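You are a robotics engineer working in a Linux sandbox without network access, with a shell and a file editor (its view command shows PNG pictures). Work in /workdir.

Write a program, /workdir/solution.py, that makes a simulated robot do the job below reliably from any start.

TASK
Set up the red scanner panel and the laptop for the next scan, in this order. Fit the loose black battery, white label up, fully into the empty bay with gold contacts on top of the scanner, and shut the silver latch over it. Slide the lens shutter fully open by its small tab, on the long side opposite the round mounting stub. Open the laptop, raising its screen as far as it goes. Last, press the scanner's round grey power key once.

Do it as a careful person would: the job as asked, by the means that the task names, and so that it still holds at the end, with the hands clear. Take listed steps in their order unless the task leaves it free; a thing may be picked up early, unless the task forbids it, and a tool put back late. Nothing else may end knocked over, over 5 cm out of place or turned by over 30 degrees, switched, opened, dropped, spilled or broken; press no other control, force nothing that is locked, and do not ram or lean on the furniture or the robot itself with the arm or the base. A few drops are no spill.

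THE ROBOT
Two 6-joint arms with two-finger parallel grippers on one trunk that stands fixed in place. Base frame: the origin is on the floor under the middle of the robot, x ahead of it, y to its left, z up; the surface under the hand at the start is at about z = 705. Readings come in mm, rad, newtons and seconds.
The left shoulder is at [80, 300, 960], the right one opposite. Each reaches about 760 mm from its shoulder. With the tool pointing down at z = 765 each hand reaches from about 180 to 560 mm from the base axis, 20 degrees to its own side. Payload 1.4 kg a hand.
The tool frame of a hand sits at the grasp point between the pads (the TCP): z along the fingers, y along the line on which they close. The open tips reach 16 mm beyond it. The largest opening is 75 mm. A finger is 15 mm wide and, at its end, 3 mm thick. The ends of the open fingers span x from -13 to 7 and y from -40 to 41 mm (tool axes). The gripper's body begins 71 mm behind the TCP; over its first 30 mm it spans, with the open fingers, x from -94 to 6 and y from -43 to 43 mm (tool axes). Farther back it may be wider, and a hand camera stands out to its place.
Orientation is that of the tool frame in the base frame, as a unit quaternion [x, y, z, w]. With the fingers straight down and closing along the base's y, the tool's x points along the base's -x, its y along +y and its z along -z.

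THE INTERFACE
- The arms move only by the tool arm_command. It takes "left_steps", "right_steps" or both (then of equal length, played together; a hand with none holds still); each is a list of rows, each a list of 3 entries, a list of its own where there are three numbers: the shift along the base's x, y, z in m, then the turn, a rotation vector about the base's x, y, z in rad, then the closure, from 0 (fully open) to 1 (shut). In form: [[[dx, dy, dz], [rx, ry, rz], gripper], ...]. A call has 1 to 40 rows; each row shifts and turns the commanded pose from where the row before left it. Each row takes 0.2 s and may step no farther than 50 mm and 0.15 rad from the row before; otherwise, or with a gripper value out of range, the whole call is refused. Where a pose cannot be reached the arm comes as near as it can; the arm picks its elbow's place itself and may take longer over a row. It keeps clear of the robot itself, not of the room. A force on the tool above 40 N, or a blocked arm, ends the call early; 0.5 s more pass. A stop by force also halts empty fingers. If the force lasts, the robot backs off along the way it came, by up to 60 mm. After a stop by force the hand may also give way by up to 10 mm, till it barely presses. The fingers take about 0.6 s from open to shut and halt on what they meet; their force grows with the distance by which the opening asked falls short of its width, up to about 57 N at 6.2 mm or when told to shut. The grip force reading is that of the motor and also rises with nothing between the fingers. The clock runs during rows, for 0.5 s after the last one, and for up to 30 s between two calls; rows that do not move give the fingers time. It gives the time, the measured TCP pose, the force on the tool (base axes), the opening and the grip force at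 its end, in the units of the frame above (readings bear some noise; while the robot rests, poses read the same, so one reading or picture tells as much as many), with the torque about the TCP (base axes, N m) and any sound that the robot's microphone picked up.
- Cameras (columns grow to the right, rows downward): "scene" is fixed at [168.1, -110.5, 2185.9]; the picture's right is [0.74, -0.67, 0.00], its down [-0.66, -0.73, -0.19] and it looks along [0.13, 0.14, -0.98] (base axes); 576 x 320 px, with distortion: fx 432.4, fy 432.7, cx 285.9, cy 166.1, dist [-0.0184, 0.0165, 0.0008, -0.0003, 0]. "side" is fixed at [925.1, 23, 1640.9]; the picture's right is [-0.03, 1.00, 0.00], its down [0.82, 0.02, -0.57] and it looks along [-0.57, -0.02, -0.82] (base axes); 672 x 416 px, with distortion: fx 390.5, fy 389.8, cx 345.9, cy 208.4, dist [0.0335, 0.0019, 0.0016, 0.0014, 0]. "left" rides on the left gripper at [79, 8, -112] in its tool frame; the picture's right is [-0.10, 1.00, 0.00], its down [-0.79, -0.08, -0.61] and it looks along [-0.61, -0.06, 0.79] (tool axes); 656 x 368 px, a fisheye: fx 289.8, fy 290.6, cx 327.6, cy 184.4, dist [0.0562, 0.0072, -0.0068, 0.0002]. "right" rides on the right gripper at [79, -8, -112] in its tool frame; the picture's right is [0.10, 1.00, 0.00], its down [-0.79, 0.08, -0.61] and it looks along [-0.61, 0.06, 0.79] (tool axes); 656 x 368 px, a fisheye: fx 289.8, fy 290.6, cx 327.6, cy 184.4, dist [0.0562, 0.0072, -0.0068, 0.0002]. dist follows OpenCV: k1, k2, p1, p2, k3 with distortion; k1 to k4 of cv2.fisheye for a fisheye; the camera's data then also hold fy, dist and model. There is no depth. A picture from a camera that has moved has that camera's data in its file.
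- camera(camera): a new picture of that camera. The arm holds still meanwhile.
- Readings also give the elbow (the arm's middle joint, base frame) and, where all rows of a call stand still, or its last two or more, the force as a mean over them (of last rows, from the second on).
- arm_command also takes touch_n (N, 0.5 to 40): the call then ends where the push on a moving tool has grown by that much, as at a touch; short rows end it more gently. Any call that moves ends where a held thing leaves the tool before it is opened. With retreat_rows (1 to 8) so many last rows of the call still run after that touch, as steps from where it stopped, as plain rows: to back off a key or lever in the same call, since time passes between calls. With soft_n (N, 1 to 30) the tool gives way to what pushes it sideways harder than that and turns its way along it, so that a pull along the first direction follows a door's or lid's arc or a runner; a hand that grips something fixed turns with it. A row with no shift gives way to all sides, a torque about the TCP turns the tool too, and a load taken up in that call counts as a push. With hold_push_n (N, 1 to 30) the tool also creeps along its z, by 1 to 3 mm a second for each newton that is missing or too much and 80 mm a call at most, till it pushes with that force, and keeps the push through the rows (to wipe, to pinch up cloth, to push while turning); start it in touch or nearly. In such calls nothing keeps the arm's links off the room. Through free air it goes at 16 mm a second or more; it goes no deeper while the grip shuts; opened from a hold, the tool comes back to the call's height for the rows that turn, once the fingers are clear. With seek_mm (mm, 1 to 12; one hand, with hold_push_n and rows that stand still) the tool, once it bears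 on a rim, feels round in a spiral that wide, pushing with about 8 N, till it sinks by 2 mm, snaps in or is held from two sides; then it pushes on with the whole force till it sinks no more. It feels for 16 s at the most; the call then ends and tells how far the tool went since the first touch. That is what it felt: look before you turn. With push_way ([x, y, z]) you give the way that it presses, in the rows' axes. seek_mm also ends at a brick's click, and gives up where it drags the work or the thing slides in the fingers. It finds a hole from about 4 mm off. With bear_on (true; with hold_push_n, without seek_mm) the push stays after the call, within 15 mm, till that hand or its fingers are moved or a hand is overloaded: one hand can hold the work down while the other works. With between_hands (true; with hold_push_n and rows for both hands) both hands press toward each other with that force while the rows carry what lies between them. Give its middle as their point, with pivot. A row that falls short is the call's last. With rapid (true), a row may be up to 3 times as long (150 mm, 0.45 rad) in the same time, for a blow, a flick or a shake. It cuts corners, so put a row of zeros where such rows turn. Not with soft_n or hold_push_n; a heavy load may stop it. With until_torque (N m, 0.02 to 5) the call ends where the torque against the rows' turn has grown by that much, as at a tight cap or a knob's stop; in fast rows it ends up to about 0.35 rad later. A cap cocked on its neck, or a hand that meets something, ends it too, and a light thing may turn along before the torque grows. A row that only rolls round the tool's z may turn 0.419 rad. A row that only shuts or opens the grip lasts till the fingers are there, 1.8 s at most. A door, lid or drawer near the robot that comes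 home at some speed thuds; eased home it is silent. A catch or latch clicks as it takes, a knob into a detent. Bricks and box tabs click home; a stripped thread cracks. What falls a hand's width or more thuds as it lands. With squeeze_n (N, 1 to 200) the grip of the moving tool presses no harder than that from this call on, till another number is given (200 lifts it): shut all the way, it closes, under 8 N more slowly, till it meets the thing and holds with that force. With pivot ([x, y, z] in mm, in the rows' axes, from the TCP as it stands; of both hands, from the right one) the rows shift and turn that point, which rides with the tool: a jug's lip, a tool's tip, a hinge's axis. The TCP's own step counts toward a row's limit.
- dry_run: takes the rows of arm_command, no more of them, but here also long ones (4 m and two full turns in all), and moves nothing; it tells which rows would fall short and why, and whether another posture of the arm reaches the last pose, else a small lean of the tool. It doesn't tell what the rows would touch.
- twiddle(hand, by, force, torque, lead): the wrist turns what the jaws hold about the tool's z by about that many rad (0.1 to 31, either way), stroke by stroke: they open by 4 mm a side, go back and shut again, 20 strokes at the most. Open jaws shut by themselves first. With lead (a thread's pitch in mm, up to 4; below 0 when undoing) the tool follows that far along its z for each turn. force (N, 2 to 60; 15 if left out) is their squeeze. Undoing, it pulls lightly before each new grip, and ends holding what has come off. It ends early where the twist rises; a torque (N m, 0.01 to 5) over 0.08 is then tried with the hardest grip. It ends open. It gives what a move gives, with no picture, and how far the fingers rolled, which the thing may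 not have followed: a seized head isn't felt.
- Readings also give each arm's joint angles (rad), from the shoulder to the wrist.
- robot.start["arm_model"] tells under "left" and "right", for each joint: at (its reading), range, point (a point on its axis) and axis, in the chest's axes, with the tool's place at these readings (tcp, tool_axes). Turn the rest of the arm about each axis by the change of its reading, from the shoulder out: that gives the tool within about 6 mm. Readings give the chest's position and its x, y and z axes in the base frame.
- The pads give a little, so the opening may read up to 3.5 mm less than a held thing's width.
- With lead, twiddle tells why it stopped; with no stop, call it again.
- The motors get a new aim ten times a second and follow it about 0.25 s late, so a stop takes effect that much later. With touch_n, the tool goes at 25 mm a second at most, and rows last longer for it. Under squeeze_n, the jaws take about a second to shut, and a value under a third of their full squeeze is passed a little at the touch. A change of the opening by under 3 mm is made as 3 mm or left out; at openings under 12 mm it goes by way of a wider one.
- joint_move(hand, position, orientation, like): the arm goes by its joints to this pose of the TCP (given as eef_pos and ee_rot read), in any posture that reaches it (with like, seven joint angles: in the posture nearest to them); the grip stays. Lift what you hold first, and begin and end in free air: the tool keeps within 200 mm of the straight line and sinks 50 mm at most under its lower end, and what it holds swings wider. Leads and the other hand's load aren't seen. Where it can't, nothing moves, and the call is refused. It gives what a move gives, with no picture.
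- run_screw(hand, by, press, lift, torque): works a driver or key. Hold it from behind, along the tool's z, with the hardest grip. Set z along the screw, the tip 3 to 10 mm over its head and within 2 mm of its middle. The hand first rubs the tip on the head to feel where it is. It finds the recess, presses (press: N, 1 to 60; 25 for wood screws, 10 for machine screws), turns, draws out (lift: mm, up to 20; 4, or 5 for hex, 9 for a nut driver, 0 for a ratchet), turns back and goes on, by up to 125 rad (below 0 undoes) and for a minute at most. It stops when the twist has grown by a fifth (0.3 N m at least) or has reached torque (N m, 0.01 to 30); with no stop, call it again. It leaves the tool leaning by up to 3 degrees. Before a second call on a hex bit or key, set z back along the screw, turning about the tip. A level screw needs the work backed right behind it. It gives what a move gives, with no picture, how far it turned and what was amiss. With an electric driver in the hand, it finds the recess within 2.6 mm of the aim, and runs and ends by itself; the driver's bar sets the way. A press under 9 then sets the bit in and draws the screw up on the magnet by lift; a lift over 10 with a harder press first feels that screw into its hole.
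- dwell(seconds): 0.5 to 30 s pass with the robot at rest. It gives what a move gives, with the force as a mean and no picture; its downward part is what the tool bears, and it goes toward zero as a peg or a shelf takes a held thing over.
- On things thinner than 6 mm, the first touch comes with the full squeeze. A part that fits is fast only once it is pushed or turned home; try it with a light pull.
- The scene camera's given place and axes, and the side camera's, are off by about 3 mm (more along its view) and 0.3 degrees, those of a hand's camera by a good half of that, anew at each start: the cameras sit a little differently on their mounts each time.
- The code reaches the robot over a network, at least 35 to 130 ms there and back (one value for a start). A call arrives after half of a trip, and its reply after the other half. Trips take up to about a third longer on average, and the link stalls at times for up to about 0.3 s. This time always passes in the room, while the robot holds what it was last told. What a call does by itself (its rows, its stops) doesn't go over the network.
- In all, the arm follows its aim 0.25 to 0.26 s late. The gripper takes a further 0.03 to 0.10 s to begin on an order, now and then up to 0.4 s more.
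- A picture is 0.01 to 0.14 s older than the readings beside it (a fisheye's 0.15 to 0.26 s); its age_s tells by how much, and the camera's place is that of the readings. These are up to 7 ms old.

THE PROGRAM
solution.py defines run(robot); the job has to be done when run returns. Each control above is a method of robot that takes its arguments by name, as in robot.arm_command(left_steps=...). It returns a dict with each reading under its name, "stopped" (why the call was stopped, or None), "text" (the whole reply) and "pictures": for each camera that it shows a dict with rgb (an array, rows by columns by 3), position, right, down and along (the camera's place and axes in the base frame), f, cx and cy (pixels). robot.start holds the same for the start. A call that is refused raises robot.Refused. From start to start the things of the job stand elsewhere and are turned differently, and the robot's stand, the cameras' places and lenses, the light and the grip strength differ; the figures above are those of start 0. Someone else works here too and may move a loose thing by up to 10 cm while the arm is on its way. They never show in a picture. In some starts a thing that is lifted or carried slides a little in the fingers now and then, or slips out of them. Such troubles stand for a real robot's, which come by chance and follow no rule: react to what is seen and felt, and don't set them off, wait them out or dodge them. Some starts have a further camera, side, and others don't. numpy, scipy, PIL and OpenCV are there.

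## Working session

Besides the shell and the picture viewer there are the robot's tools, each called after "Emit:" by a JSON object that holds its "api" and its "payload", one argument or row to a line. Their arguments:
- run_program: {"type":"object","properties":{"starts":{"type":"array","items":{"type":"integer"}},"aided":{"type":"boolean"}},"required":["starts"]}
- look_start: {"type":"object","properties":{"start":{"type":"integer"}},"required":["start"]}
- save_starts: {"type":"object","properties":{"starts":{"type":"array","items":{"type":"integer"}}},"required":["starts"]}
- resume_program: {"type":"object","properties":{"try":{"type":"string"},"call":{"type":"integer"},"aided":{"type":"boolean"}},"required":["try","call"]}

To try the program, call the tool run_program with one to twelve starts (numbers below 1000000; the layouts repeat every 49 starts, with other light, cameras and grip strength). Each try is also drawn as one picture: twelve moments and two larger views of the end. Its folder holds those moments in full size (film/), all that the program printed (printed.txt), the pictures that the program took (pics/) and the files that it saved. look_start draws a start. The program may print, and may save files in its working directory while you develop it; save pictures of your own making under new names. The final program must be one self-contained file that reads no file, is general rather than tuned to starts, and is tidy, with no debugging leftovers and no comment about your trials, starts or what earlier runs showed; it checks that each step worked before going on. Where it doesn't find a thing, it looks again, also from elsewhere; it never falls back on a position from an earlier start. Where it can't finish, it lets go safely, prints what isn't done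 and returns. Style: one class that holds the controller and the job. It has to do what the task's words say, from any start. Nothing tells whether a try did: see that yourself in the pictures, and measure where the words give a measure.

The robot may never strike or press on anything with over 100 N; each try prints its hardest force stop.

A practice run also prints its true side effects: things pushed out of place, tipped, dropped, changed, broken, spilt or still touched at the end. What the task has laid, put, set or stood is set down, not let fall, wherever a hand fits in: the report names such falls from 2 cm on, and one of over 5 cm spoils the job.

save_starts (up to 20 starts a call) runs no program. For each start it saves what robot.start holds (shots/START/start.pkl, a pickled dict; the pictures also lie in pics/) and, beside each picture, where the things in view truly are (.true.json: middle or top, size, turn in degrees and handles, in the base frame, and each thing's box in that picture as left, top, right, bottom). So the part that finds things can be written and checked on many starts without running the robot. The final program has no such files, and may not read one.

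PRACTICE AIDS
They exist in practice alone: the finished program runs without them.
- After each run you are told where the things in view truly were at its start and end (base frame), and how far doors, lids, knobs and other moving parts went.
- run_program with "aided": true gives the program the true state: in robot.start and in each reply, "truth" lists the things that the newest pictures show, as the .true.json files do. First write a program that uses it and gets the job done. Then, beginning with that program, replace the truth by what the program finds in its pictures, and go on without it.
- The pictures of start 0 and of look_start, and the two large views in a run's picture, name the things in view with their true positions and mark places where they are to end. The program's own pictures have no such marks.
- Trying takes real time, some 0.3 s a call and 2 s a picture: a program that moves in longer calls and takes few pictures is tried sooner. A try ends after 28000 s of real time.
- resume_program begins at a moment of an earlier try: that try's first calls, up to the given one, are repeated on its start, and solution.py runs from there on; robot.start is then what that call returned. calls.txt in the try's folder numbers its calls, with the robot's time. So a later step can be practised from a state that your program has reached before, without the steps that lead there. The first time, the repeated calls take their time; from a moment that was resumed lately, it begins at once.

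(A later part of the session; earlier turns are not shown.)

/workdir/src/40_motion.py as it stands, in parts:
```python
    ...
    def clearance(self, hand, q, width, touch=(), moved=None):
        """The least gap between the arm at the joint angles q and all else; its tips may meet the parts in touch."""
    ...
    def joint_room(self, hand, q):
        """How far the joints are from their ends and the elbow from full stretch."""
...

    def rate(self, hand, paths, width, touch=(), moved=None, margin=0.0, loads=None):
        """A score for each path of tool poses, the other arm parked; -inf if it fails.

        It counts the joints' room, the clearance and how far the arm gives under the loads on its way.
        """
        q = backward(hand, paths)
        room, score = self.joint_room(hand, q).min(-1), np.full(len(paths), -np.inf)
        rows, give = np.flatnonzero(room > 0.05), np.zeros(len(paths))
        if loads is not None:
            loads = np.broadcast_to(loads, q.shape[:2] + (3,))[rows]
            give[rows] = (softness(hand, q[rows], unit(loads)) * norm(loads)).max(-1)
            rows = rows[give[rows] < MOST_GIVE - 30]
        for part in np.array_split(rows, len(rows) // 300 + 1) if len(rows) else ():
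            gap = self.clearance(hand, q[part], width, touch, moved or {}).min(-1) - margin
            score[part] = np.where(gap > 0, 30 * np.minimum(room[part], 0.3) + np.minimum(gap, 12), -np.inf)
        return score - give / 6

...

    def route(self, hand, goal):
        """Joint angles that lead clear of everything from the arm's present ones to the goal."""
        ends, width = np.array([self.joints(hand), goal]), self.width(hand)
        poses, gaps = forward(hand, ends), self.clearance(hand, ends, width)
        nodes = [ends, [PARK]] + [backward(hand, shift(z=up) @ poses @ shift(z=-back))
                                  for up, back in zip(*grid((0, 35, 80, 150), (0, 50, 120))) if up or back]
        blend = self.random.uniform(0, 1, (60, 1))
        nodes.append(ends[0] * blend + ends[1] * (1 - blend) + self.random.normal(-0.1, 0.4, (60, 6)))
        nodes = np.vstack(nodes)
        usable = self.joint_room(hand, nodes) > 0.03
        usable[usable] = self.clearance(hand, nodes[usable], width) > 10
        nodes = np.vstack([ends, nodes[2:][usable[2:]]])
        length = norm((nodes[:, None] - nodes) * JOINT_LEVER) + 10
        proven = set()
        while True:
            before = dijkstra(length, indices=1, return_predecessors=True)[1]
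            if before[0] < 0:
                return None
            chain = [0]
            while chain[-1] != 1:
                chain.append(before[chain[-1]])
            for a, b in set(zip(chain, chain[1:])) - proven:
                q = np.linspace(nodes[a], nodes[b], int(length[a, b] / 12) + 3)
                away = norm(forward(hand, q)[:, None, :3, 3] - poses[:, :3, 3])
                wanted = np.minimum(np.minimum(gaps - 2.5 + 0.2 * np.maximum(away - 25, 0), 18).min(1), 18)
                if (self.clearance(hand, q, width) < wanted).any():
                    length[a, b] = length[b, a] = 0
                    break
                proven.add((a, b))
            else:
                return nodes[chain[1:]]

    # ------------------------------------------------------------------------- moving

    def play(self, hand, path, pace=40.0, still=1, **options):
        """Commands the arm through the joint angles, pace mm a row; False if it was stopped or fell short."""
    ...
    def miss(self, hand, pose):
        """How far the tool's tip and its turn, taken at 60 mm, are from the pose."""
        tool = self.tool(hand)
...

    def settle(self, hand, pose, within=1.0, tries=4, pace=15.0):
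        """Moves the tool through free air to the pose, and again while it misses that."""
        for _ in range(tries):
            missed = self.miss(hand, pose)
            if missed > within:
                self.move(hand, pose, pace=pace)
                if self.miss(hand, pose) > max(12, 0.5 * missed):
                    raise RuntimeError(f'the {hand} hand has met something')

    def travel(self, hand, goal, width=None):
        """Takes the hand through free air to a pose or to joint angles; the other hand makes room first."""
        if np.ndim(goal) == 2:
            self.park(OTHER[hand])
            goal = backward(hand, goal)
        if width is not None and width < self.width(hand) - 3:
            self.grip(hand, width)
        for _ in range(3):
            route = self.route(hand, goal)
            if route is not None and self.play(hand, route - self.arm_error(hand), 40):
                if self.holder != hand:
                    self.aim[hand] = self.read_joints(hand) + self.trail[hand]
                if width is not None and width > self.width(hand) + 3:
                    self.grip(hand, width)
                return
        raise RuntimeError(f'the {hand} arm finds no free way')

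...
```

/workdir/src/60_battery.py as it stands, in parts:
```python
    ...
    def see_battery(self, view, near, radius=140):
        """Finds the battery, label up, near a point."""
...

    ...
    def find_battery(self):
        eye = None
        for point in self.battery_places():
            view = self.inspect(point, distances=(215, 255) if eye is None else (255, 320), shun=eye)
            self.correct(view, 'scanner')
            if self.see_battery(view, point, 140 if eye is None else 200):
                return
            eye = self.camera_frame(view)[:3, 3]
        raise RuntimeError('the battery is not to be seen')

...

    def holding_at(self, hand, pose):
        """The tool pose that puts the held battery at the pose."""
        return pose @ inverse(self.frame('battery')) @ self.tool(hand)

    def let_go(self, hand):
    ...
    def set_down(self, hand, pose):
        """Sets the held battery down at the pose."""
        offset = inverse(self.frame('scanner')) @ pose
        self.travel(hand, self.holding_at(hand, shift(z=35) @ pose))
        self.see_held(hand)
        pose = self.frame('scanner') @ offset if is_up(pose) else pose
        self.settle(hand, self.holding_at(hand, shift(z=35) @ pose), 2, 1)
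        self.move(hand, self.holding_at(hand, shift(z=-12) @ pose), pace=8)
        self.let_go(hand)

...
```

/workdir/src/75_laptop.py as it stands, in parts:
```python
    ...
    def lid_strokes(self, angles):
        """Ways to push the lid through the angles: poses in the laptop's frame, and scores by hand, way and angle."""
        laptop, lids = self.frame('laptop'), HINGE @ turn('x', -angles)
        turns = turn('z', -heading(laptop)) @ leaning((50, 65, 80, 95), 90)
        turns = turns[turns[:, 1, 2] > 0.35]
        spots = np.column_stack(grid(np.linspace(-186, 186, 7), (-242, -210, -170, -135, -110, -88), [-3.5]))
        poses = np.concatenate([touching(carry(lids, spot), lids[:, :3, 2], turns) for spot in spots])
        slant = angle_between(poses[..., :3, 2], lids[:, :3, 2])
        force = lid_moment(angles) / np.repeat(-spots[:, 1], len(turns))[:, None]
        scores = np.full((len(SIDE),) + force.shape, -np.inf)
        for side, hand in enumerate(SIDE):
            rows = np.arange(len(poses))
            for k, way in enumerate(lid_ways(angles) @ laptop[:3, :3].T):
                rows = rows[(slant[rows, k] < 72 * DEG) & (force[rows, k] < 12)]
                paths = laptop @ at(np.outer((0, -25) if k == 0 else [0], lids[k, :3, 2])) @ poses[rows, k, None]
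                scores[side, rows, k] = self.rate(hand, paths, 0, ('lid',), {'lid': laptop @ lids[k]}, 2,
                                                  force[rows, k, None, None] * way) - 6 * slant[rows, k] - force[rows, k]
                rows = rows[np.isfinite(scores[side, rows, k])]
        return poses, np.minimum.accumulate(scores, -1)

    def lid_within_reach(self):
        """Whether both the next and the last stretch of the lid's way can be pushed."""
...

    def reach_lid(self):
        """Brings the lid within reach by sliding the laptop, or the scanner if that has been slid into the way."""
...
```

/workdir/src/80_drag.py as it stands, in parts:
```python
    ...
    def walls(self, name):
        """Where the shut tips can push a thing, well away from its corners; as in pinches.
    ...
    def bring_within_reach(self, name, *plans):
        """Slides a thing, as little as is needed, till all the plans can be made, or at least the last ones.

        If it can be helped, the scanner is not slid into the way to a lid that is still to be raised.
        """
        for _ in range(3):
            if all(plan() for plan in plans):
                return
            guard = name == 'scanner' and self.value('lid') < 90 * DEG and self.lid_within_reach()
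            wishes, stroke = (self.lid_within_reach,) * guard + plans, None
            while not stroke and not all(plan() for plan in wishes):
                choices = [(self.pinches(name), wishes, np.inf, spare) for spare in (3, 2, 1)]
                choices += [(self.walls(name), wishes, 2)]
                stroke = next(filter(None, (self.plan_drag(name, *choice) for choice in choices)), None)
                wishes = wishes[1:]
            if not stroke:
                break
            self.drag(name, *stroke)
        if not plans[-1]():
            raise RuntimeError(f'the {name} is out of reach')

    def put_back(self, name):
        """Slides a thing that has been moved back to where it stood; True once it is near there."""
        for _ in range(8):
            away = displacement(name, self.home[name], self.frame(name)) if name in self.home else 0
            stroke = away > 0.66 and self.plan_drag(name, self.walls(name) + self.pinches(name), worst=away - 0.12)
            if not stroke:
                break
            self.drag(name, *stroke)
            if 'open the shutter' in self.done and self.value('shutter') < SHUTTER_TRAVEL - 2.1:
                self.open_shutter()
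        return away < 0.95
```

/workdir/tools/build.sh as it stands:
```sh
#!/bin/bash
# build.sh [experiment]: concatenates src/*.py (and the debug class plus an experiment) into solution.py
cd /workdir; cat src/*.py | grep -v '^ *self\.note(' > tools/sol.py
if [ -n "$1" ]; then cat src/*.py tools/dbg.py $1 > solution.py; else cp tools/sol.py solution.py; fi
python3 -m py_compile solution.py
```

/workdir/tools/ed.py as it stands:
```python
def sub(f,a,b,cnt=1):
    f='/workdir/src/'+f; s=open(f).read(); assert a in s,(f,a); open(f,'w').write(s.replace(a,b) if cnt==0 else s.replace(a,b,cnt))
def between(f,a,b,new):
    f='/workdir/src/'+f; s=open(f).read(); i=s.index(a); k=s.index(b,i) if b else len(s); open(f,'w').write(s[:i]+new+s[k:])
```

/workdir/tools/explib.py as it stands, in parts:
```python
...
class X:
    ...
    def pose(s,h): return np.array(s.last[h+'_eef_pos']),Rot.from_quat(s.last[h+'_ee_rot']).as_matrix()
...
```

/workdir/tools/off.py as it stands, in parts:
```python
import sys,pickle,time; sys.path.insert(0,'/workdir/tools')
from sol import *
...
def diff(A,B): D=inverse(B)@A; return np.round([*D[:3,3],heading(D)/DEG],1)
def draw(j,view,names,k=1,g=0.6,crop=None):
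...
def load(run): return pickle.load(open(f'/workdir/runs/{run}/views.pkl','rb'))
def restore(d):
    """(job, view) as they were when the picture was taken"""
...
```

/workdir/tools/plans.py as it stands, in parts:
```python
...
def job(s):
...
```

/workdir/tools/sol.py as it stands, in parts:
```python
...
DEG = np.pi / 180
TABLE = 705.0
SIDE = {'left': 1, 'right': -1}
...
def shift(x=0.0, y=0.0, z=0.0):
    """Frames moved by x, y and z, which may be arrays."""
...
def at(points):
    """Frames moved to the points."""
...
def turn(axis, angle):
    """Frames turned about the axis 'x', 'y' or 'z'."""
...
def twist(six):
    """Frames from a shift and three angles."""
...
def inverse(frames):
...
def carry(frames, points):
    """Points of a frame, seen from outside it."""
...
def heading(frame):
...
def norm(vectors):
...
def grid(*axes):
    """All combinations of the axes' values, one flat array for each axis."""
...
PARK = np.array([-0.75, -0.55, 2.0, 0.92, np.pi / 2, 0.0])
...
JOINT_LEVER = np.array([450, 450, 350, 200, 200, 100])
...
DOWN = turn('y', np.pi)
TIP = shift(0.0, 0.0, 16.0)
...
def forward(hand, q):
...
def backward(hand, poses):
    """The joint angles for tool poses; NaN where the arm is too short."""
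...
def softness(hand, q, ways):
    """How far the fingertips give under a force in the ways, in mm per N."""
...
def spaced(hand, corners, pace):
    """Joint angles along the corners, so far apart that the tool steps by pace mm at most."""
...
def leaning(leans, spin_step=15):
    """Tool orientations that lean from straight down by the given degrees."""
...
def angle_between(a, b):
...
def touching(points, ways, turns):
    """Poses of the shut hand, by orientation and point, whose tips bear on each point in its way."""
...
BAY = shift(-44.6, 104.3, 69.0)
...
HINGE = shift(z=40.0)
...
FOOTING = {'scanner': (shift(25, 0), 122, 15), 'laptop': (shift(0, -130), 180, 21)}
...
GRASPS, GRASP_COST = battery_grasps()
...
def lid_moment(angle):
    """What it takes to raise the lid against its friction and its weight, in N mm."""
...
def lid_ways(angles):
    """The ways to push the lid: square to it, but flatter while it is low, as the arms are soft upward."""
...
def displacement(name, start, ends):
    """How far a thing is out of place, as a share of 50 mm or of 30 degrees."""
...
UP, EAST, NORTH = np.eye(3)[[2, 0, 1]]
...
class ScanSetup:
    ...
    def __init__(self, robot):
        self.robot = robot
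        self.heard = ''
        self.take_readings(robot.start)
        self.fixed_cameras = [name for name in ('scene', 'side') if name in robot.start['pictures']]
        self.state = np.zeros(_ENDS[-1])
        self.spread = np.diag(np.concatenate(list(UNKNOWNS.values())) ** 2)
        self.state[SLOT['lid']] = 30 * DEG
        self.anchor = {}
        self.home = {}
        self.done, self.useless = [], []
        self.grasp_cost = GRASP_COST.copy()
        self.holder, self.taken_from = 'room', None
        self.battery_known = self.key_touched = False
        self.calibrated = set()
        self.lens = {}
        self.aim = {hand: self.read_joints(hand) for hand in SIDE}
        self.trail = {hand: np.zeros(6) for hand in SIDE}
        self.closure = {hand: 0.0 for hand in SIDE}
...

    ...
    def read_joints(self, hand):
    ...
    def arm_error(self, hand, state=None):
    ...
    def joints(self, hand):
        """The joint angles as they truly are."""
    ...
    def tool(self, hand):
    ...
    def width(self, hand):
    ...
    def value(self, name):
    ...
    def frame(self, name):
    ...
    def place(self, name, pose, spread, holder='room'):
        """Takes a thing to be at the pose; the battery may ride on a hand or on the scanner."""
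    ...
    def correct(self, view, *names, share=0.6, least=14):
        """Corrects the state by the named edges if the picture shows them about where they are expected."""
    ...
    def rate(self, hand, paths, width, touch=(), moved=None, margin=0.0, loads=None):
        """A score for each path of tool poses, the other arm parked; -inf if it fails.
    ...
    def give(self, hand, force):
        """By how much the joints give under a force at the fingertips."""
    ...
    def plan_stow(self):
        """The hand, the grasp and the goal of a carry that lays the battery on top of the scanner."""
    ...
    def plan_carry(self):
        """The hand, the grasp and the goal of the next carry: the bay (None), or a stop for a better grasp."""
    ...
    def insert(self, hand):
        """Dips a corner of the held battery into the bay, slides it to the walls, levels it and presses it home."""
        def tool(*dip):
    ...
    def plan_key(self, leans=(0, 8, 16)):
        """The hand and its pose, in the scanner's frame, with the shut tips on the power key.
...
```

```bash
cd /workdir; cat > /tmp/t.py <<'EOF'
V=load('040_start213')
i=[k for k,d in enumerate(V) if d['readings']['t']>358][0]
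j,v=restore(V[i])
def strokes(self,angles,leans,spin,ws,smax=72):
    laptop, lids = self.frame('laptop'), HINGE @ turn('x', -angles)
    rows=[(l,w,s) for l in leans for w in range(0,360,ws) for s in range(0,360,spin)]
    L,W,S=np.array(rows).T*DEG
    turns = turn('z', -heading(laptop)) @ turn('z', W) @ turn('y', -L) @ turn('z', S) @ DOWN
    keep=turns[:, 1, 2] > 0.35; turns=turns[keep]; rows=np.array(rows)[keep]
    spots = np.column_stack(grid(np.linspace(-186, 186, 7), (-242, -210, -170,-135,-110,-88), [-3.5]))
    poses = np.concatenate([touching(carry(lids, spot), lids[:, :3, 2], turns) for spot in spots])
    info=np.array([[*sp[:2],*r] for sp in spots for r in rows])
    slant = angle_between(poses[..., :3, 2], lids[:, :3, 2])
    force = lid_moment(angles) / np.repeat(-spots[:, 1], len(turns))[:, None]
    scores = np.full((len(SIDE),) + force.shape, -np.inf); give=scores.copy()
    for side, hand in enumerate(SIDE):
        rows = np.arange(len(poses))
        for k, way in enumerate(lid_ways(angles) @ laptop[:3, :3].T):
            rows = rows[(slant[rows, k] < smax * DEG) & (force[rows, k] < 12)]
            paths = laptop @ at(np.outer((0, -25) if k == 0 else [0], lids[k, :3, 2])) @ poses[rows, k, None]
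            scores[side, rows, k] = self.rate(hand, paths, 0, ('lid',), {'lid': laptop @ lids[k]}, 2,
                                              force[rows, k, None, None] * way) - 6 * slant[rows, k] - force[rows, k]
            give[side,rows,k]=softness(hand,backward(hand,paths[:,0]),np.broadcast_to(way,(len(rows),3)))*force[rows,k]
            rows = rows[np.isfinite(scores[side, rows, k])]
    return info,slant,np.minimum.accumulate(scores, -1),give
now=j.value('lid')
for args in (((50,65,80,95),90,20,80),((50,65,80,95),30,20,80),((50,65,80,95),30,20,72),((50,65,75,85,95),30,20,80)):
    t=time.time(); info,sl,s,g=strokes(j,np.linspace(now,133*DEG,22),*args); print(time.time()-t)
    print(args,np.isfinite(s).sum(1)[:,::3])
    for e in (3,12):
      for h in (0,1):
        for k in np.argsort(-s[h,:,e])[:3]:
            if np.isfinite(s[h,k,e]): print('  ',e,h,info[k],np.round(sl[k,0]/DEG),round(s[h,k,e],1),round(g[h,k,0]))
EOF
tools/py < /tmp/t.py
```

```text
0.07752418518066406
((50, 65, 80, 95), 90, 20, 80) [[0 0 0 0 0 0 0 0]
 [5 5 4 3 2 0 0 0]]
   3 1 [ -62. -242.   80.   80.  270.] 73.0 -20.1 72
   3 1 [   0. -242.   80.   80.  270.] 73.0 -20.2 73
   3 1 [  62. -242.   80.   80.  270.] 73.0 -20.7 75
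   12 1 [ -62. -242.   80.   80.  270.] 73.0 -20.1 72
   12 1 [-186. -242.   80.  120.   90.] 75.0 -26.2 66
0.17244410514831543
((50, 65, 80, 95), 30, 20, 80) [[ 0  0  0  0  0  0  0  0]
 [14 13 12  8  5  0  0  0]]
   3 1 [-186. -242.   80.  120.  240.] 75.0 -15.8 41
   3 1 [-124. -242.   80.  120.  240.] 75.0 -17.0 40
   3 1 [-124. -242.   80.  100.  240.] 72.0 -19.2 52
   12 1 [-124. -242.   80.  100.  240.] 72.0 -19.2 52
   12 1 [ -62. -242.   80.   80.  270.] 73.0 -20.1 72
   12 1 [-186. -242.   80.  100.  240.] 72.0 -20.9 54
0.12159419059753418
((50, 65, 80, 95), 30, 20, 72) [[0 0 0 0 0 0 0 0]
 [2 2 2 1 0 0 0 0]]
   3 1 [  62. -242.   95.   80.  300.] 58.0 -19.3 69
   3 1 [   0. -242.   95.   80.  300.] 58.0 -24.5 65
0.2064826488494873
((50, 65, 75, 85, 95), 30, 20, 80) [[ 0  0  0  0  0  0  0  0]
 [23 23 21 16  7  1  0  0]]
   3 1 [ -62. -242.   85.  100.  270.] 67.0 -15.4 52
   3 1 [   0. -242.   85.  100.  270.] 67.0 -15.8 54
   3 1 [-124. -242.   85.  120.  240.] 70.0 -15.9 39
   12 1 [-124. -242.   85.  100.  270.] 67.0 -16.2 51
   12 1 [-124. -242.   85.  120.   90.] 70.0 -19.8 58
   12 1 [ -62. -242.   85.   80.  270.] 68.0 -20.4 67
```

```bash
cd /workdir; cat > /tmp/e3.py <<'EOF'
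import sys; sys.path.insert(0,'/workdir/tools')
from ed import *
sub('75_laptop.py','leaning((50, 65, 80, 95), 90)','leaning((50, 65, 75, 85, 95), 30)')
sub('75_laptop.py','slant[rows, k] < 72 * DEG','slant[rows, k] < 78 * DEG')
sub('40_motion.py','return score - give / 6','return score - give / 6 - np.maximum(give - 60, 0) / 3')
sub('80_drag.py','''                choices += [(self.walls(name), wishes, 2)]''','''                choices += [(self.walls(name), wishes, self.away(name) + 1.5)]''')
sub('80_drag.py','''    def put_back(self, name):''','''    def away(self, name):
        return displacement(name, self.home[name], self.frame(name)) if name in self.home else 0.0

    def put_back(self, name):''')
sub('80_drag.py','''            away = displacement(name, self.home[name], self.frame(name)) if name in self.home else 0
''','''            away = self.away(name)
''')
EOF
python3 /tmp/e3.py; tools/build.sh; tools/py <<'EOF'
V=load('040_start213')
i=[k for k,d in enumerate(V) if d['readings']['t']>358][0]
j,v=restore(V[i]); j.home.pop('laptop',None)
for h in SIDE: j.read[h]=PARK.copy()
t=time.time(); print(j.lid_within_reach(), time.time()-t)
C=FOOTING['scanner'][0]
def drag(name,hand,point,hover,pose,opening,path,load):
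    j.place(name,j.frame(name)@path[-1],[1]*6); print('drag',name,hand,point,np.round(load,1),diff(j.frame(name)@C,j.home[name]@C))
j.drag=drag
j.place('scanner',shift(z=25)@j.frame('scanner'),[1]*6); j.home['scanner']=shift(z=25)@j.home['scanner']
t=time.time(); print(j.lid_within_reach()); j.reach_lid(); print(time.time()-t, j.lid_within_reach(), bool(j.plan_key()))
EOF
```

```text
True 0.8442609310150146
True
2.4540462493896484 True True
```

```bash
cd /workdir; cat > /tmp/e4.py <<'EOF'
import sys; sys.path.insert(0,'/workdir/tools')
from ed import *
sub('40_motion.py','''    # ------------------------------------------------------------------------- moving
''','''    def levelled(self, hand, route):
        """The route with the held battery kept as level as the arm can, so that it lands upright if it slips."""
        q = spaced(hand, np.vstack([self.joints(hand), route]), 20)
        held = inverse(self.tool(hand)) @ self.frame('battery')
        places = forward(hand, q) @ held
        tilts, shares = np.cross(places[:, :3, 2], UP), np.linspace(0, 1, len(q))[:, None]
        tilts -= tilts[0] * (1 - shares) + tilts[-1] * shares
        least = np.minimum(self.clearance(hand, q, self.width(hand)), 15) - 2
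        for share in (1, 0.75, 0.5, 0.25):
            level = places.copy()
            level[:, :3, :3] = Rotation.from_rotvec(share * tilts).as_matrix() @ places[:, :3, :3]
            new = backward(hand, level @ inverse(held))
            if ((self.joint_room(hand, new) > 0.02).all() and np.abs(np.diff(new, axis=0)).max() < 0.4
                    and (self.clearance(hand, new, self.width(hand)) > least).all()):
                return new[1:]
        return route

    # ------------------------------------------------------------------------- moving
''')
sub('40_motion.py','''            route = self.route(hand, goal)
''','''            route = self.route(hand, goal)
            if route is not None and self.holder == hand:
                route = self.levelled(hand, route)
''')
EOF
python3 /tmp/e4.py; tools/build.sh; cat > /tmp/t.py <<'EOF'
from plans import job
for s in range(49):
    j=job(s); o='%2d'%s
    for _ in range(3):
        p=j.plan_carry() or j.plan_stow()
        if not p: break
        hand,g,goal=p; start=j.frame('battery'); end=shift(z=45)@j.frame('scanner')@BAY if goal is None else shift(z=35)@goal
        j.read[hand]=backward(hand,shift(z=35)@start@GRASPS[g]); j.readings[hand+'_width']=36
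        j.place('battery',shift(z=35)@start,[1]*6,hand)
        r=j.route(hand,backward(hand,end@GRASPS[g]))
        if r is None: o+=' NOROUTE'; break
        for rr in (r,j.levelled(hand,r)):
            B=forward(hand,spaced(hand,np.vstack([j.joints(hand),rr]),10))@inverse(GRASPS[g])
            o+=' %d/%d'%(angle_between(B[:,:3,2],UP).max()/DEG,B[:,2,3].max()-TABLE)
        o+=' n%d |'%len(r)
        j.read[hand]=PARK.copy()
        if goal is None: break
        j.place('battery',goal,[1]*6)
    print(o,end=' ; ' if s%3<2 else '\n')
EOF
tools/py < /tmp/t.py
```

```text
 0 0/114 0/114 n2 | ;  1 5/105 0/105 n2 | 0/154 0/154 n2 | ;  2 5/106 0/106 n2 | 0/154 0/154 n3 |
 3 1/183 0/182 n2 | ;  4 0/139 0/137 n2 | 28/212 7/211 n2 | ;  5 29/256 22/256 n2 | 0/148 0/148 n3 |
 6 0/118 0/118 n2 | ;  7 1/106 0/105 n2 | 0/140 0/140 n2 | ;  8 19/136 4/135 n2 |
 9 0/106 0/106 n2 | 28/205 1/204 n2 | ; 10 33/258 33/258 n3 | 0/193 0/192 n2 | ; 11 4/146 0/143 n2 |
12 23/254 11/248 n2 | 0/192 0/190 n2 | ; 13 26/121 26/121 n2 | 0/151 0/151 n2 | ; 14 27/188 7/185 n2 | 0/160 0/159 n2 |
15 5/114 0/114 n2 | ; 16 0/163 0/160 n3 | ; 17 25/114 7/114 n2 | 0/106 0/106 n1 | 0/106 0/106 n1 |
18 10/177 0/172 n2 | 0/105 0/105 n1 | 0/105 0/105 n1 | ; 19 5/111 0/109 n2 | 0/148 0/148 n3 | ; 20 30/127 23/126 n2 | 38/183 12/184 n2 |
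21 5/140 0/139 n3 | 0/163 0/161 n2 | ; 22 3/113 0/113 n2 | ; 23 1/113 0/114 n2 |
24 39/304 30/301 n2 | ; 25 32/309 17/305 n2 | ; 26 1/106 0/106 n2 | 1/148 0/147 n2 |
27 9/178 0/177 n3 | 0/106 0/106 n1 | 0/106 0/106 n1 | ; 28 3/116 0/116 n1 | ; 29 0/105 0/105 n2 | 0/105 0/105 n1 | 0/105 0/105 n1 |
30 27/190 7/185 n2 | 0/159 0/158 n2 | ; 31 0/106 0/106 n2 | 28/201 7/200 n2 | ; 32 25/184 0/178 n2 | 0/159 0/159 n2 |
33 6/149 0/143 n3 | 0/148 0/148 n3 | ; 34 7/119 0/118 n2 | 0/106 0/106 n1 | 0/106 0/106 n1 | ; 35 5/114 0/114 n2 |
36 41/253 41/253 n2 | ; 37 0/106 0/106 n2 | 0/148 0/148 n2 | ; 38 8/114 0/114 n2 |
39 18/193 4/191 n2 | ; 40 51/304 51/304 n2 | 0/148 0/148 n3 | ; 41 7/139 0/137 n3 | 0/140 0/140 n2 |
42 3/148 0/147 n2 | ; 43 4/159 0/154 n2 | ; 44 2/114 0/114 n2 |
45 0/114 0/114 n1 | ; 46 0/106 0/106 n2 | 28/212 7/211 n2 | ; 47 9/177 0/175 n2 | 0/105 0/105 n1 | 0/105 0/105 n1 |
48 35/256 26/252 n2 | 0/148 0/147 n2 | ; 
```

```bash
cd /workdir; cat > /tmp/e5.py <<'EOF'
import sys; sys.path.insert(0,'/workdir/tools')
from ed import *
between('40_motion.py','    def levelled(','    # ------------------------------------------------------------------------- moving','')
sub('40_motion.py','''            if route is not None and self.holder == hand:
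                route = self.levelled(hand, route)
''','')
between('40_motion.py','    def route(','''        proven = set()''','''    def waypoints(self, hand, ends):
        """Joint angles by way of which the arm may go from one end to the other, the ends first."""
        poses, blend = forward(hand, ends), self.random.uniform(0, 1, (260, 1))
        nodes = [[PARK]] + [backward(hand, shift(z=up) @ poses @ shift(z=-back))
                            for up, back in zip(*grid((0, 35, 80, 150), (0, 50, 120))) if up or back]
        between = ends[0] * blend + ends[1] * (1 - blend)
        nodes.append(between[:60] + self.random.normal(-0.1, 0.4, (60, 6)))
        if self.holder == hand:
            places = forward(hand, between[60:]) @ self.held()
            places = shift(*places[:, :2, 3].T, TABLE + 120) @ turn('z', heading(places))
            places = places @ twist(self.random.normal(0, [35, 35, 30, 0.08, 0.08, 0.2], (200, 6)))
            nodes.append(backward(hand, places @ inverse(self.held())))
        nodes = np.vstack(nodes)
        nodes = nodes[self.joint_room(hand, nodes) > 0.03]
        return np.vstack([ends, nodes[self.clearance(hand, nodes, self.width(hand)) > 10]])

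    def route(self, hand, goal):
        """Joint angles that lead clear of everything to the goal; the battery is carried low and level."""
        ends, width = np.array([self.joints(hand), goal]), self.width(hand)
        poses, gaps, nodes = forward(hand, ends), self.clearance(hand, ends, width), self.waypoints(hand, ends)
        length = norm((nodes[:, None] - nodes) * JOINT_LEVER) + 10
        if self.holder == hand:
            places = forward(hand, (nodes[:, None] + nodes) / 2) @ self.held()
            risk = (angle_between(places[..., :3, 2], UP) / 0.15) ** 2 + np.maximum(places[..., 2, 3] - TABLE - 120, 0) / 50
            length *= 1 + (risk.diagonal()[:, None] + 4 * risk + risk.diagonal()) / 6
''')
sub('60_battery.py','''    def holding_at(self, hand, pose):
        """The tool pose that puts the held battery at the pose."""
        return pose @ inverse(self.frame('battery')) @ self.tool(hand)
''','''    def held(self):
        """The battery's pose in the tool that holds it."""
        return inverse(self.tool(self.holder)) @ self.frame('battery')

    def holding_at(self, pose):
        """The tool pose that puts the held battery at the pose."""
        return pose @ inverse(self.held())
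''')
sub('60_battery.py','self.holding_at(hand, ','self.holding_at(',0)
sub('40_motion.py','places @ inverse(self.held())','self.holding_at(places)')
EOF
python3 /tmp/e5.py; tools/build.sh; sed -i 's/for rr in (r,j.levelled(hand,r)):/for rr in (r,):/' /tmp/t.py; time tools/py < /tmp/t.py
```

```text
 0 1/114 n2 | ;  1 2/105 n2 | 2/131 n2 | ;  2 2/106 n2 | 4/146 n3 |
 3 1/135 n3 | ;  4 1/106 n2 | 4/132 n2 | ;  5 4/135 n3 | 4/145 n3 |
 6 2/120 n2 | ;  7 1/106 n2 | 3/116 n2 | ;  8 1/114 n2 |
 9 1/106 n2 | 4/132 n3 | ; 10 4/146 n4 | 4/136 n3 | ; 11 1/114 n2 |
12 2/111 n2 | 2/147 n2 | ; 13 2/110 n3 | 5/127 n4 | ; 14 1/105 n2 | 3/128 n3 |
15 1/114 n2 | ; 16 1/148 n5 | ; 17 2/106 n2 | 0/106 n1 | 0/106 n1 |
18 3/114 n2 | 0/105 n1 | 0/105 n1 | ; 19 2/105 n3 | 4/146 n3 | ; 20 3/112 n3 | 4/139 n3 |
21 2/106 n3 | 2/114 n2 | ; 22 1/113 n2 | ; 23 2/113 n2 |
24 3/148 n5 | ; 25 4/114 n3 | ; 26 1/106 n2 | 2/140 n2 |
27 2/106 n3 | 0/106 n1 | 0/106 n1 | ; 28 1/120 n2 | ; 29 2/107 n2 | 0/105 n1 | 0/105 n1 |
30 1/106 n2 | 2/144 n3 | ; 31 1/106 n2 | 4/132 n2 | ; 32 1/106 n2 | 3/126 n3 |
33 3/106 n2 | 4/140 n3 | ; 34 2/111 n3 | 0/106 n1 | 0/106 n1 | ; 35 1/114 n3 |
36 5/157 n4 | ; 37 1/106 n2 | 2/127 n2 | ; 38 2/114 n2 |
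39 3/147 n5 | ; 40 3/112 n5 | 5/144 n3 | ; 41 2/106 n2 | 4/123 n2 |
42 1/117 n2 | ; 43 1/113 n2 | ; 44 1/114 n2 |
45 0/114 n1 | ; 46 1/106 n2 | 4/132 n2 | ; 47 2/122 n2 | 0/105 n1 | 0/105 n1 |
48 4/159 n5 | 3/116 n2 | ; 
real	0m39.696s
user	0m39.438s
sys	0m0.380s
```

```bash
cd /workdir; cat > /tmp/e6.py <<'EOF'
import sys; sys.path.insert(0,'/workdir/tools')
from ed import *
sub('40_motion.py','def route(self, hand, goal):','def route(self, hand, goal, room):')
sub('40_motion.py','"""Joint angles that lead clear of everything to the goal; the battery is carried low and level."""','"""Joint angles that lead to the goal with so much room round the arm; the battery is kept low and level."""')
sub('40_motion.py','np.minimum(np.minimum(gaps - 2.5 + 0.2 * np.maximum(away - 25, 0), 18).min(1), 18)','np.minimum(gaps - 2.5 + 0.2 * np.maximum(away - 25, 0), room).min(1)')
sub('40_motion.py','''        for _ in range(3):
            route = self.route(hand, goal)
            if route is not None and self.play(hand, route - self.arm_error(hand), 40):
''','''        loaded = self.holder == hand
        for room in (26 if loaded else 18, 18, 18, 12):
            route = self.route(hand, goal, room)
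            if route is not None and self.play(hand, route - self.arm_error(hand), 28 if loaded else 40):
''')
sub('40_motion.py','''                if self.holder != hand:
                    self.aim[hand] = self.read_joints''','''                if not loaded:
                    self.aim[hand] = self.read_joints''')
EOF
python3 /tmp/e6.py; tools/build.sh; sed -i 's/end@GRASPS\[g\]))/end@GRASPS[g]),26)/' /tmp/t.py; time tools/py < /tmp/t.py; grep -v '^$' runs/040_start204/printed.txt | grep -B12 -A6 "met something" | cut -c1-200
```

```text
 0 1/114 n2 | ;  1 2/105 n2 | 2/130 n3 | ;  2 2/106 n2 | 2/148 n3 |
 3 1/135 n4 | ;  4 1/106 n2 | 1/139 n2 | ;  5 3/116 n3 | 2/144 n4 |
 6 2/120 n2 | ;  7 1/106 n2 | 3/116 n2 | ;  8 1/116 n2 |
 9 1/106 n2 | 1/139 n2 | ; 10 5/168 n4 | 5/148 n4 | ; 11 1/114 n2 |
12 1/124 n2 | 4/146 n3 | ; 13 2/110 n3 | 2/139 n3 | ; 14 1/105 n2 | 2/148 n3 |
15 1/114 n2 | ; 16 3/148 n5 | ; 17 2/106 n2 | 0/106 n1 | 0/106 n1 |
18 3/114 n2 | 0/105 n1 | 0/105 n1 | ; 19 2/115 n4 | 4/146 n3 | ; 20 3/110 n3 | 3/145 n4 |
21 2/115 n3 | 2/114 n2 | ; 22 1/113 n2 | ; 23 2/113 n2 |
24 3/148 n5 | ; 25 4/123 n3 | ; 26 1/106 n2 | 2/140 n2 |
27 2/123 n3 | 0/106 n1 | 0/106 n1 | ; 28 1/120 n2 | ; 29 2/107 n2 | 0/105 n1 | 0/105 n1 |
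30 1/106 n2 | 4/146 n3 | ; 31 1/106 n2 | 1/139 n2 | ; 32 1/106 n2 | 3/138 n3 |
33 1/128 n2 | 3/141 n3 | ; 34 2/110 n4 | 0/106 n1 | 0/106 n1 | ; 35 1/114 n3 |
36 5/157 n4 | ; 37 1/106 n2 | 2/127 n2 | ; 38 2/114 n2 |
39 3/147 n5 | ; 40 3/116 n5 | 5/147 n3 | ; 41 2/106 n2 | 4/123 n2 |
42 1/117 n2 | ; 43 1/113 n2 | ; 44 1/114 n3 |
45 0/114 n1 | ; 46 1/106 n2 | 1/139 n2 | ; 47 2/122 n2 | 0/105 n1 | 0/105 n1 |
48 6/159 n4 | 3/116 n2 | ; push 101/103 of 110 13.2 N soft 4.1 w 0.0 r t103 err [-0.9 -7.9 -2.5] [-1.   1.5  0. ] F [8.8, -2.6, -0.4] w 60.6 58.4
push 103/104 of 110 15.2 N soft 4.1 w 0.0 r t104 err [-1.2 -7.9 -2.6] [-1.   1.7  0.1] F [10.5, -3.0, 0.1] w 60.6 58.4
push 106/106 of 110 15.4 N soft 4.2 w 0.0 r t106 err [-1.  -7.9 -2.6] [-0.9  1.7  0.3] F [10.4, -3.3, 0.7] w 60.6 58.5
push 108/109 of 110 15.4 N soft 4.2 w 0.0 r t107 err [-1.9 -7.6 -2.7] [-0.9  1.8  0.2] F [11.0, -2.9, -0.1] w 60.6 58.6
push 110/110 of 110 15.7 N soft 4.2 w 0.0 r t108 err [-2.  -7.5 -2.8] [-0.9  1.8  0.2] F [10.9, -2.8, 0.1] w 60.6 58.1
  see 20 scene ('scanner',) 0.87 109 True
  see 20 side ('scanner',) 0.95 99 True
  see 21 right ('scanner',) 0.98 101 True
dragged [-42.5  54.5   0.2   0.2  -0.2 -24.9]; from home [-42.5  54.5   0.2   0.2  -0.2 -24.9] t115
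  see 22 left ('scanner',) 0.90 74 True
  see 23 left ('scanner',) 0.74 61 True
  see 24 left ('scanner',) 1.00 22 True
Mishap: the left hand has met something
  see 26 scene ('scanner',) 0.87 109 True
  see 26 side ('scanner',) 0.96 100 True
  see 28 scene ('laptop',) 0.83 44 True
  see 28 side ('laptop',) 1.00 39 True
  see 29 left ('scanner',) 0.74 60 True
  see 30 left ('scanner',) 0.86 24 True
real	0m44.383s
user	0m44.160s
sys	0m0.372s
```

```bash
cd /workdir; tools/py <<'EOF'
V=load('040_start204'); T=pickle.load(open('/workdir/runs/040_start204/calls.pkl','rb'))
for k in (22,23,24,25,29,30,31): print(k,V[k]['readings']['t'],V[k]['pic']['name'])
j,v=restore(V[24]); S=j.frame('scanner')
for hand,t,aim,read,F,M,w in T:
    if 118<t<175 and hand=='left':
        e=j.arm_error(hand); P=lambda q:np.round((inverse(S)@forward(hand,q+e)@TIP)[:3,3],1)
        print(t,P(aim),P(read),F,np.round((aim-read)/DEG,1),np.round(read/DEG))
ims=[]
for k in (23,24,29,30):
    j,v=restore(V[k]); j.correct(v,'scanner',share=0.6); ims.append(draw(j,v,['scanner','shutter']))
cv2.imwrite('/workdir/v/a.png',np.vstack([np.hstack(ims[:2]),np.hstack(ims[2:])]))
EOF
```

```text
22 124.6 left
23 128.3 left
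24 131.9 left
25 140.0 scene
29 146.4 left
30 149.7 left
31 170.2 left
124.6 [102.1  99.9 172.7] [101.5 100.8 178. ] [-8.5, 5.6, -0.9] [-0.2  0.4  0.6 -1.1 -0.5 -0.3] [ 38.  46.  67.  29.  76. -77.]
126.5 [ 98.5  99.1 173.7] [101.5  99.6 178.8] [-2.4, 2.4, 0.6] [ 0.2  0.6  0.  -0.3 -0.3 -0.3] [ 38.  46.  67.  29.  76. -77.]
128.3 [135.3 -19.   90.5] [138.1 -19.1  96.1] [-8.4, 5.0, 0.7] [ 0.1  1.1 -1.3  0.6 -0.3  0.3] [ 31.  78.  38.   6.  65. -49.]
129.8 [131.4 -20.1  65.1] [133.  -19.5  68.7] [-5.3, 3.5, 2.2] [ 0.1  0.7 -0.4 -0.4 -0.1  0.1] [ 31.  82.  35.   4.  64. -48.]
130.9 [139.  -21.6  68.1] [136.5 -22.   69.3] [9.3, -6.2, -2.4] [-0.1 -0.1  0.6 -0.4  0.2 -0.4] [ 31.  83.  34.   4.  65. -49.]
131.9 [133.9 -21.6  80.2] [132.9 -16.3  62.3] [4.2, -2.4, -1.8] [-0.  -1.4  0.  -0.3 -0.  -0. ] [ 31.  82.  36.   4.  64. -49.]
133.2 [139.4 -23.2  54.3] [136.5 -24.8  64.8] [-7.7, 5.0, 2.4] [-0.2  1.5 -1.1  0.3  0.   0. ] [ 31.  84.  34.   3.  64. -48.]
134.0 [136.5 -24.8  64.8] [135.5 -24.7  65.4] [3.0, -2.5, -1.1] [-0.1  0.   0.1 -0.3 -0.   0. ] [ 31.  84.  34.   3.  64. -48.]
140.0 [349.7 659.6 346.9] [352.1 655.6 347.4] [-0.6, 0.8, -0.5] [-0.7  0.1 -0.4  1.1 -0.  -0.6] [-42. -32. 115.  52.  90.   1.]
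146.4 [135.8 -19.8  92.5] [138.5 -17.1  95.8] [-8.4, 6.1, 1.5] [ 0.1  1.1 -1.  -0.9 -0.3  0.7] [ 31.  78.  36.   8.  65. -49.]
147.7 [131.3 -20.   64.4] [134.  -19.1  71.7] [-7.7, 4.1, 1.5] [ 0.2  1.5 -1.5 -0.1 -0.1  0.6] [ 31.  81.  36.   4.  64. -49.]
148.7 [133.9 -19.8  60.6] [134.8 -19.8  67. ] [-7.2, 5.7, 2.0] [ 0.1  1.3 -1.5  0.4  0.   0.5] [ 31.  82.  35.   5.  65. -48.]
149.7 [133.6 -22.4  71.5] [135.3 -23.4  75.9] [-9.4, 5.9, 1.6] [ 0.   0.3  0.4 -0.5 -0.3  0.2] [ 31.  82.  33.   5.  64. -48.]
151.2 [131.  -15.8  31. ] [134.8 -21.1  44. ] [-0.8, 0.9, 2.1] [ 0.2  0.5  1.  -0.3 -0.2  0.2] [ 31.  86.  33.   2.  64. -48.]
152.3 [130.8 -18.4  49.5] [134.4 -20.5  44.3] [7.1, -4.4, -2.7] [ 0.2 -1.3  1.   1.  -0.3  0.2] [ 31.  86.  34.   2.  65. -48.]
153.3 [132.1 -18.9  54.6] [134.6 -19.4  45.1] [0.6, 0.2, -1.3] [ 0.  -1.3  0.3  1.3 -0.6 -0.2] [ 31.  85.  34.   2.  64. -48.]
154.7 [134.7  -8.   57.1] [136.   -8.3  47. ] [-2.3, 1.0, -0.4] [-0.1 -1.5  1.   0.2 -0.8  0. ] [ 31.  80.  45.  -3.  64. -49.]
155.6 [131.5  -5.1  57.5] [134.4  -6.   48.4] [7.3, -3.7, -2.2] [-0.1 -1.4  0.8  0.5 -1.   0.4] [ 31.  78.  48.  -5.  64. -48.]
156.6 [133.4   1.1  57. ] [135.5  -1.   49.1] [8.0, -4.9, -2.6] [-0.1 -1.5  1.1  0.5 -1.1  0.3] [ 31.  77.  51.  -7.  64. -48.]
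157.8 [133.1  12.5  54.6] [134.4   8.8  49.8] [12.9, -7.6, -4.9] [-0.2 -1.3  1.3  0.5 -1.1  0.4] [ 31.  74.  58. -10.  64. -49.]
158.9 [133.   27.2  51.8] [136.   22.   49.6] [6.9, -4.0, -1.9] [-0.1 -1.1  0.8  1.5 -1.2  0.1] [ 31.  70.  65. -14.  64. -49.]
159.9 [132.7  31.   49.3] [136.   24.1  49.5] [6.4, -4.4, -3.1] [-0.1 -1.1  1.1  1.5 -1.   0.4] [ 31.  70.  66. -14.  64. -49.]
160.9 [132.4  34.9  46.8] [136.   26.5  50.3] [6.9, -3.0, -2.4] [-0.1 -0.8  0.6  2.6 -1.1  0.5] [ 31.  69.  68. -16.  64. -49.]
161.9 [132.3  39.1  45.4] [136.3  28.7  51.2] [5.0, -3.5, -2.0] [-0.1 -0.8  1.4  1.8 -1.3  0.4] [ 31.  68.  68. -16.  64. -49.]
162.8 [132.   43.7  42. ] [136.6  31.7  51.4] [5.9, -3.6, -1.8] [-0.1 -0.5  0.8  3.  -1.3  0.6] [ 31.  68.  70. -17.  64. -49.]
163.8 [131.6  48.4  38.6] [137.1  34.   52. ] [6.8, -4.5, -2.3] [-0.1 -0.3  0.7  3.7 -1.3  0.7] [ 30.  67.  71. -18.  64. -49.]
164.8 [131.   53.9  33.2] [137.4  35.8  52.1] [6.4, -4.6, -2.3] [-0.  -0.   0.8  4.4 -1.3  0.7] [ 30.  67.  72. -18.  64. -49.]
165.8 [137.4  35.8  52.1] [138.1  35.2  52.3] [3.7, -1.1, 0.4] [-0.  -0.  -0.2  0.5 -0.3 -0. ] [ 30.  67.  72. -18.  65. -49.]
167.8 [146.9  35.8 107.3] [144.4  36.8  96. ] [1.8, -1.7, -2.3] [-0.3 -1.2  0.1  0.4 -0.5  0. ] [ 30.  61.  72. -11.  64. -50.]
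170.2 [181.1  68.2 117.9] [180.2  66.6 123.8] [-5.5, 2.0, 0.5] [-0.2  0.9 -0.7  0.7 -0.2 -0.3] [  25.   66.   42.   43.   58. -111.]
```

View /workdir/v/a.png

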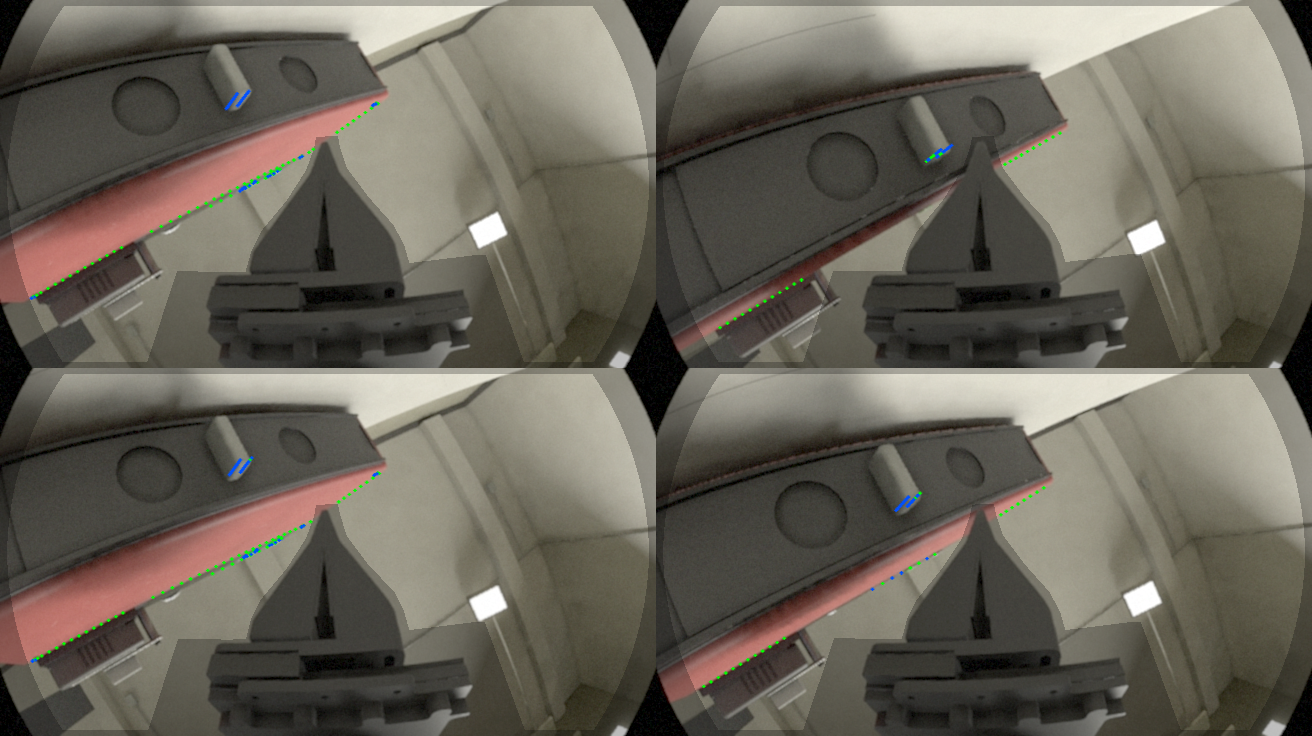

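```bash
cd /workdir; cat > /tmp/e7.py <<'EOF'
import sys; sys.path.insert(0,'/workdir/tools')
from ed import *
sub('40_motion.py','''                if self.miss(hand, pose) > max(12, 0.5 * missed):
''','''                strained = np.abs(self.aim[hand] - self.read_joints(hand)).max() > 2 * DEG
                if strained and self.miss(hand, pose) > max(12, 0.5 * missed):
''')
sub('60_battery.py','''            if self.see_battery(view, point, 140 if eye is None else 200):''','''            if self.see_battery(view, point, 140 if eye is None else 200):''')
EOF
python3 /tmp/e7.py; grep -n "battery_known" src/*.py; grep -v '^$' runs/040_start232/printed.txt | tail -12 | cut -c1-200
```

```text
src/30_filter.py:19:        self.battery_known = self.key_touched = False
src/40_motion.py:133:                self.battery_known = False
src/60_battery.py:7:        self.battery_known = any(self.detect(view, 'battery', near[:2], radius, floor) for floor in floors)
src/60_battery.py:8:        if self.battery_known:
src/60_battery.py:10:        return self.battery_known
src/60_battery.py:108:            if not self.battery_known or norm(change[:2, 3]) > 15 or abs(heading(change)) > 10 * DEG:
src/60_battery.py:109:                self.grasp_cost[norm(GRASPS[:, :3, 2] - grasp[:3, 2]) < 0.01] += 3 * (not self.battery_known)
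src/60_battery.py:117:            self.battery_known = False
src/60_battery.py:228:            if not self.battery_known:
  detect right battery False
  see 40 right ('scanner',) 0.91 51 True
  detect right battery False
  detect right battery False
  see 41 right ('scanner',) 0.00 0 False
  detect right battery False
Mishap: the scanner is out of reach
  see 43 scene ('scanner',) 0.86 110 True
  see 43 side ('scanner',) 0.93 115 True
  see 45 scene ('laptop',) 0.88 44 True
  see 45 side ('laptop',) 0.96 46 True
Not done: fit the battery, shut the latch, open the shutter, open the laptop, press the power key
```

View /workdir/runs/040_start232/film.png

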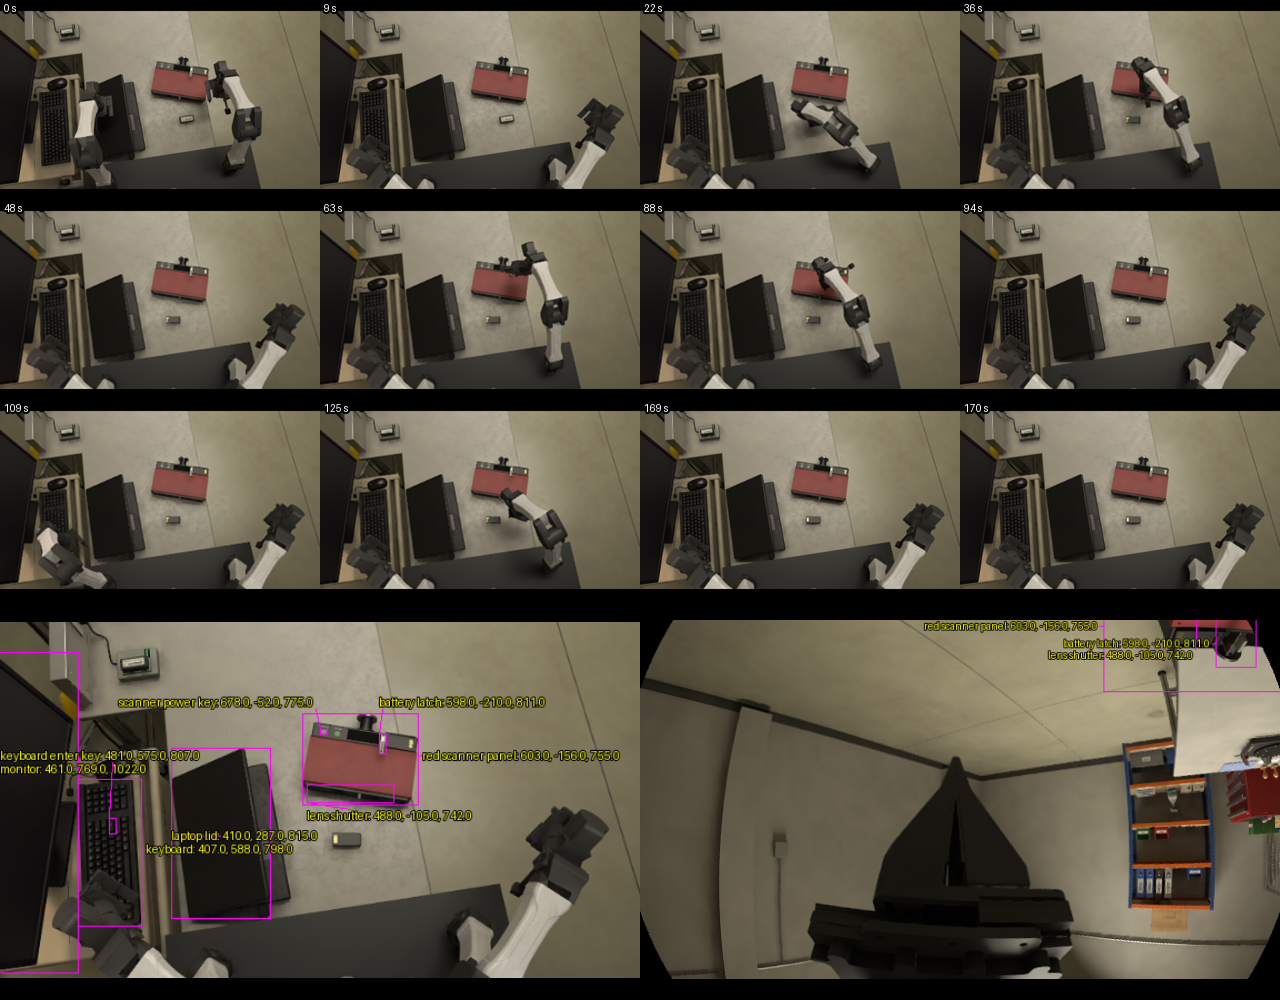

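```bash
cd /workdir; tools/build.sh; tools/py <<'EOF'
V=load('040_start232')
for k in (40,41,42):
    j,v=restore(V[k]); print(k,j.battery_known,np.round(j.frame('battery')[:3,3]),np.round((inverse(j.frame('scanner'))@j.frame('battery'))[:3,3]))
j,v=restore(V[41]); j2,_=restore(V[42]); j.state=j2.state; j.anchor=j2.anchor
ims=[draw(j,v,['battery'])]
for k in (13,14,15,16,17,18,19,20,21,22):
    j,v=restore(V[k]); print(k,v['name'],j.readings['t'])
    if v['name'] in SIDE and len(ims)<4: ims.append(draw(j,v,[]))
cv2.imwrite('/workdir/v/a.png',np.vstack([np.hstack(ims[:2]),np.hstack(ims[2:])]))
EOF
```

```text
40 False [215. 411. 705.] [ 548. -419.    1.]
41 False [215. 411. 705.] [ 548. -419.    1.]
42 True [552. 219. 776.] [ 168. -342.   71.]
13 scene 39.9
14 side 39.9
15 right 44.2
16 scene 48.1
17 side 48.1
18 left 52.1
19 left 56.1
20 right 62.6
21 right 65.5
22 right 68.2
```

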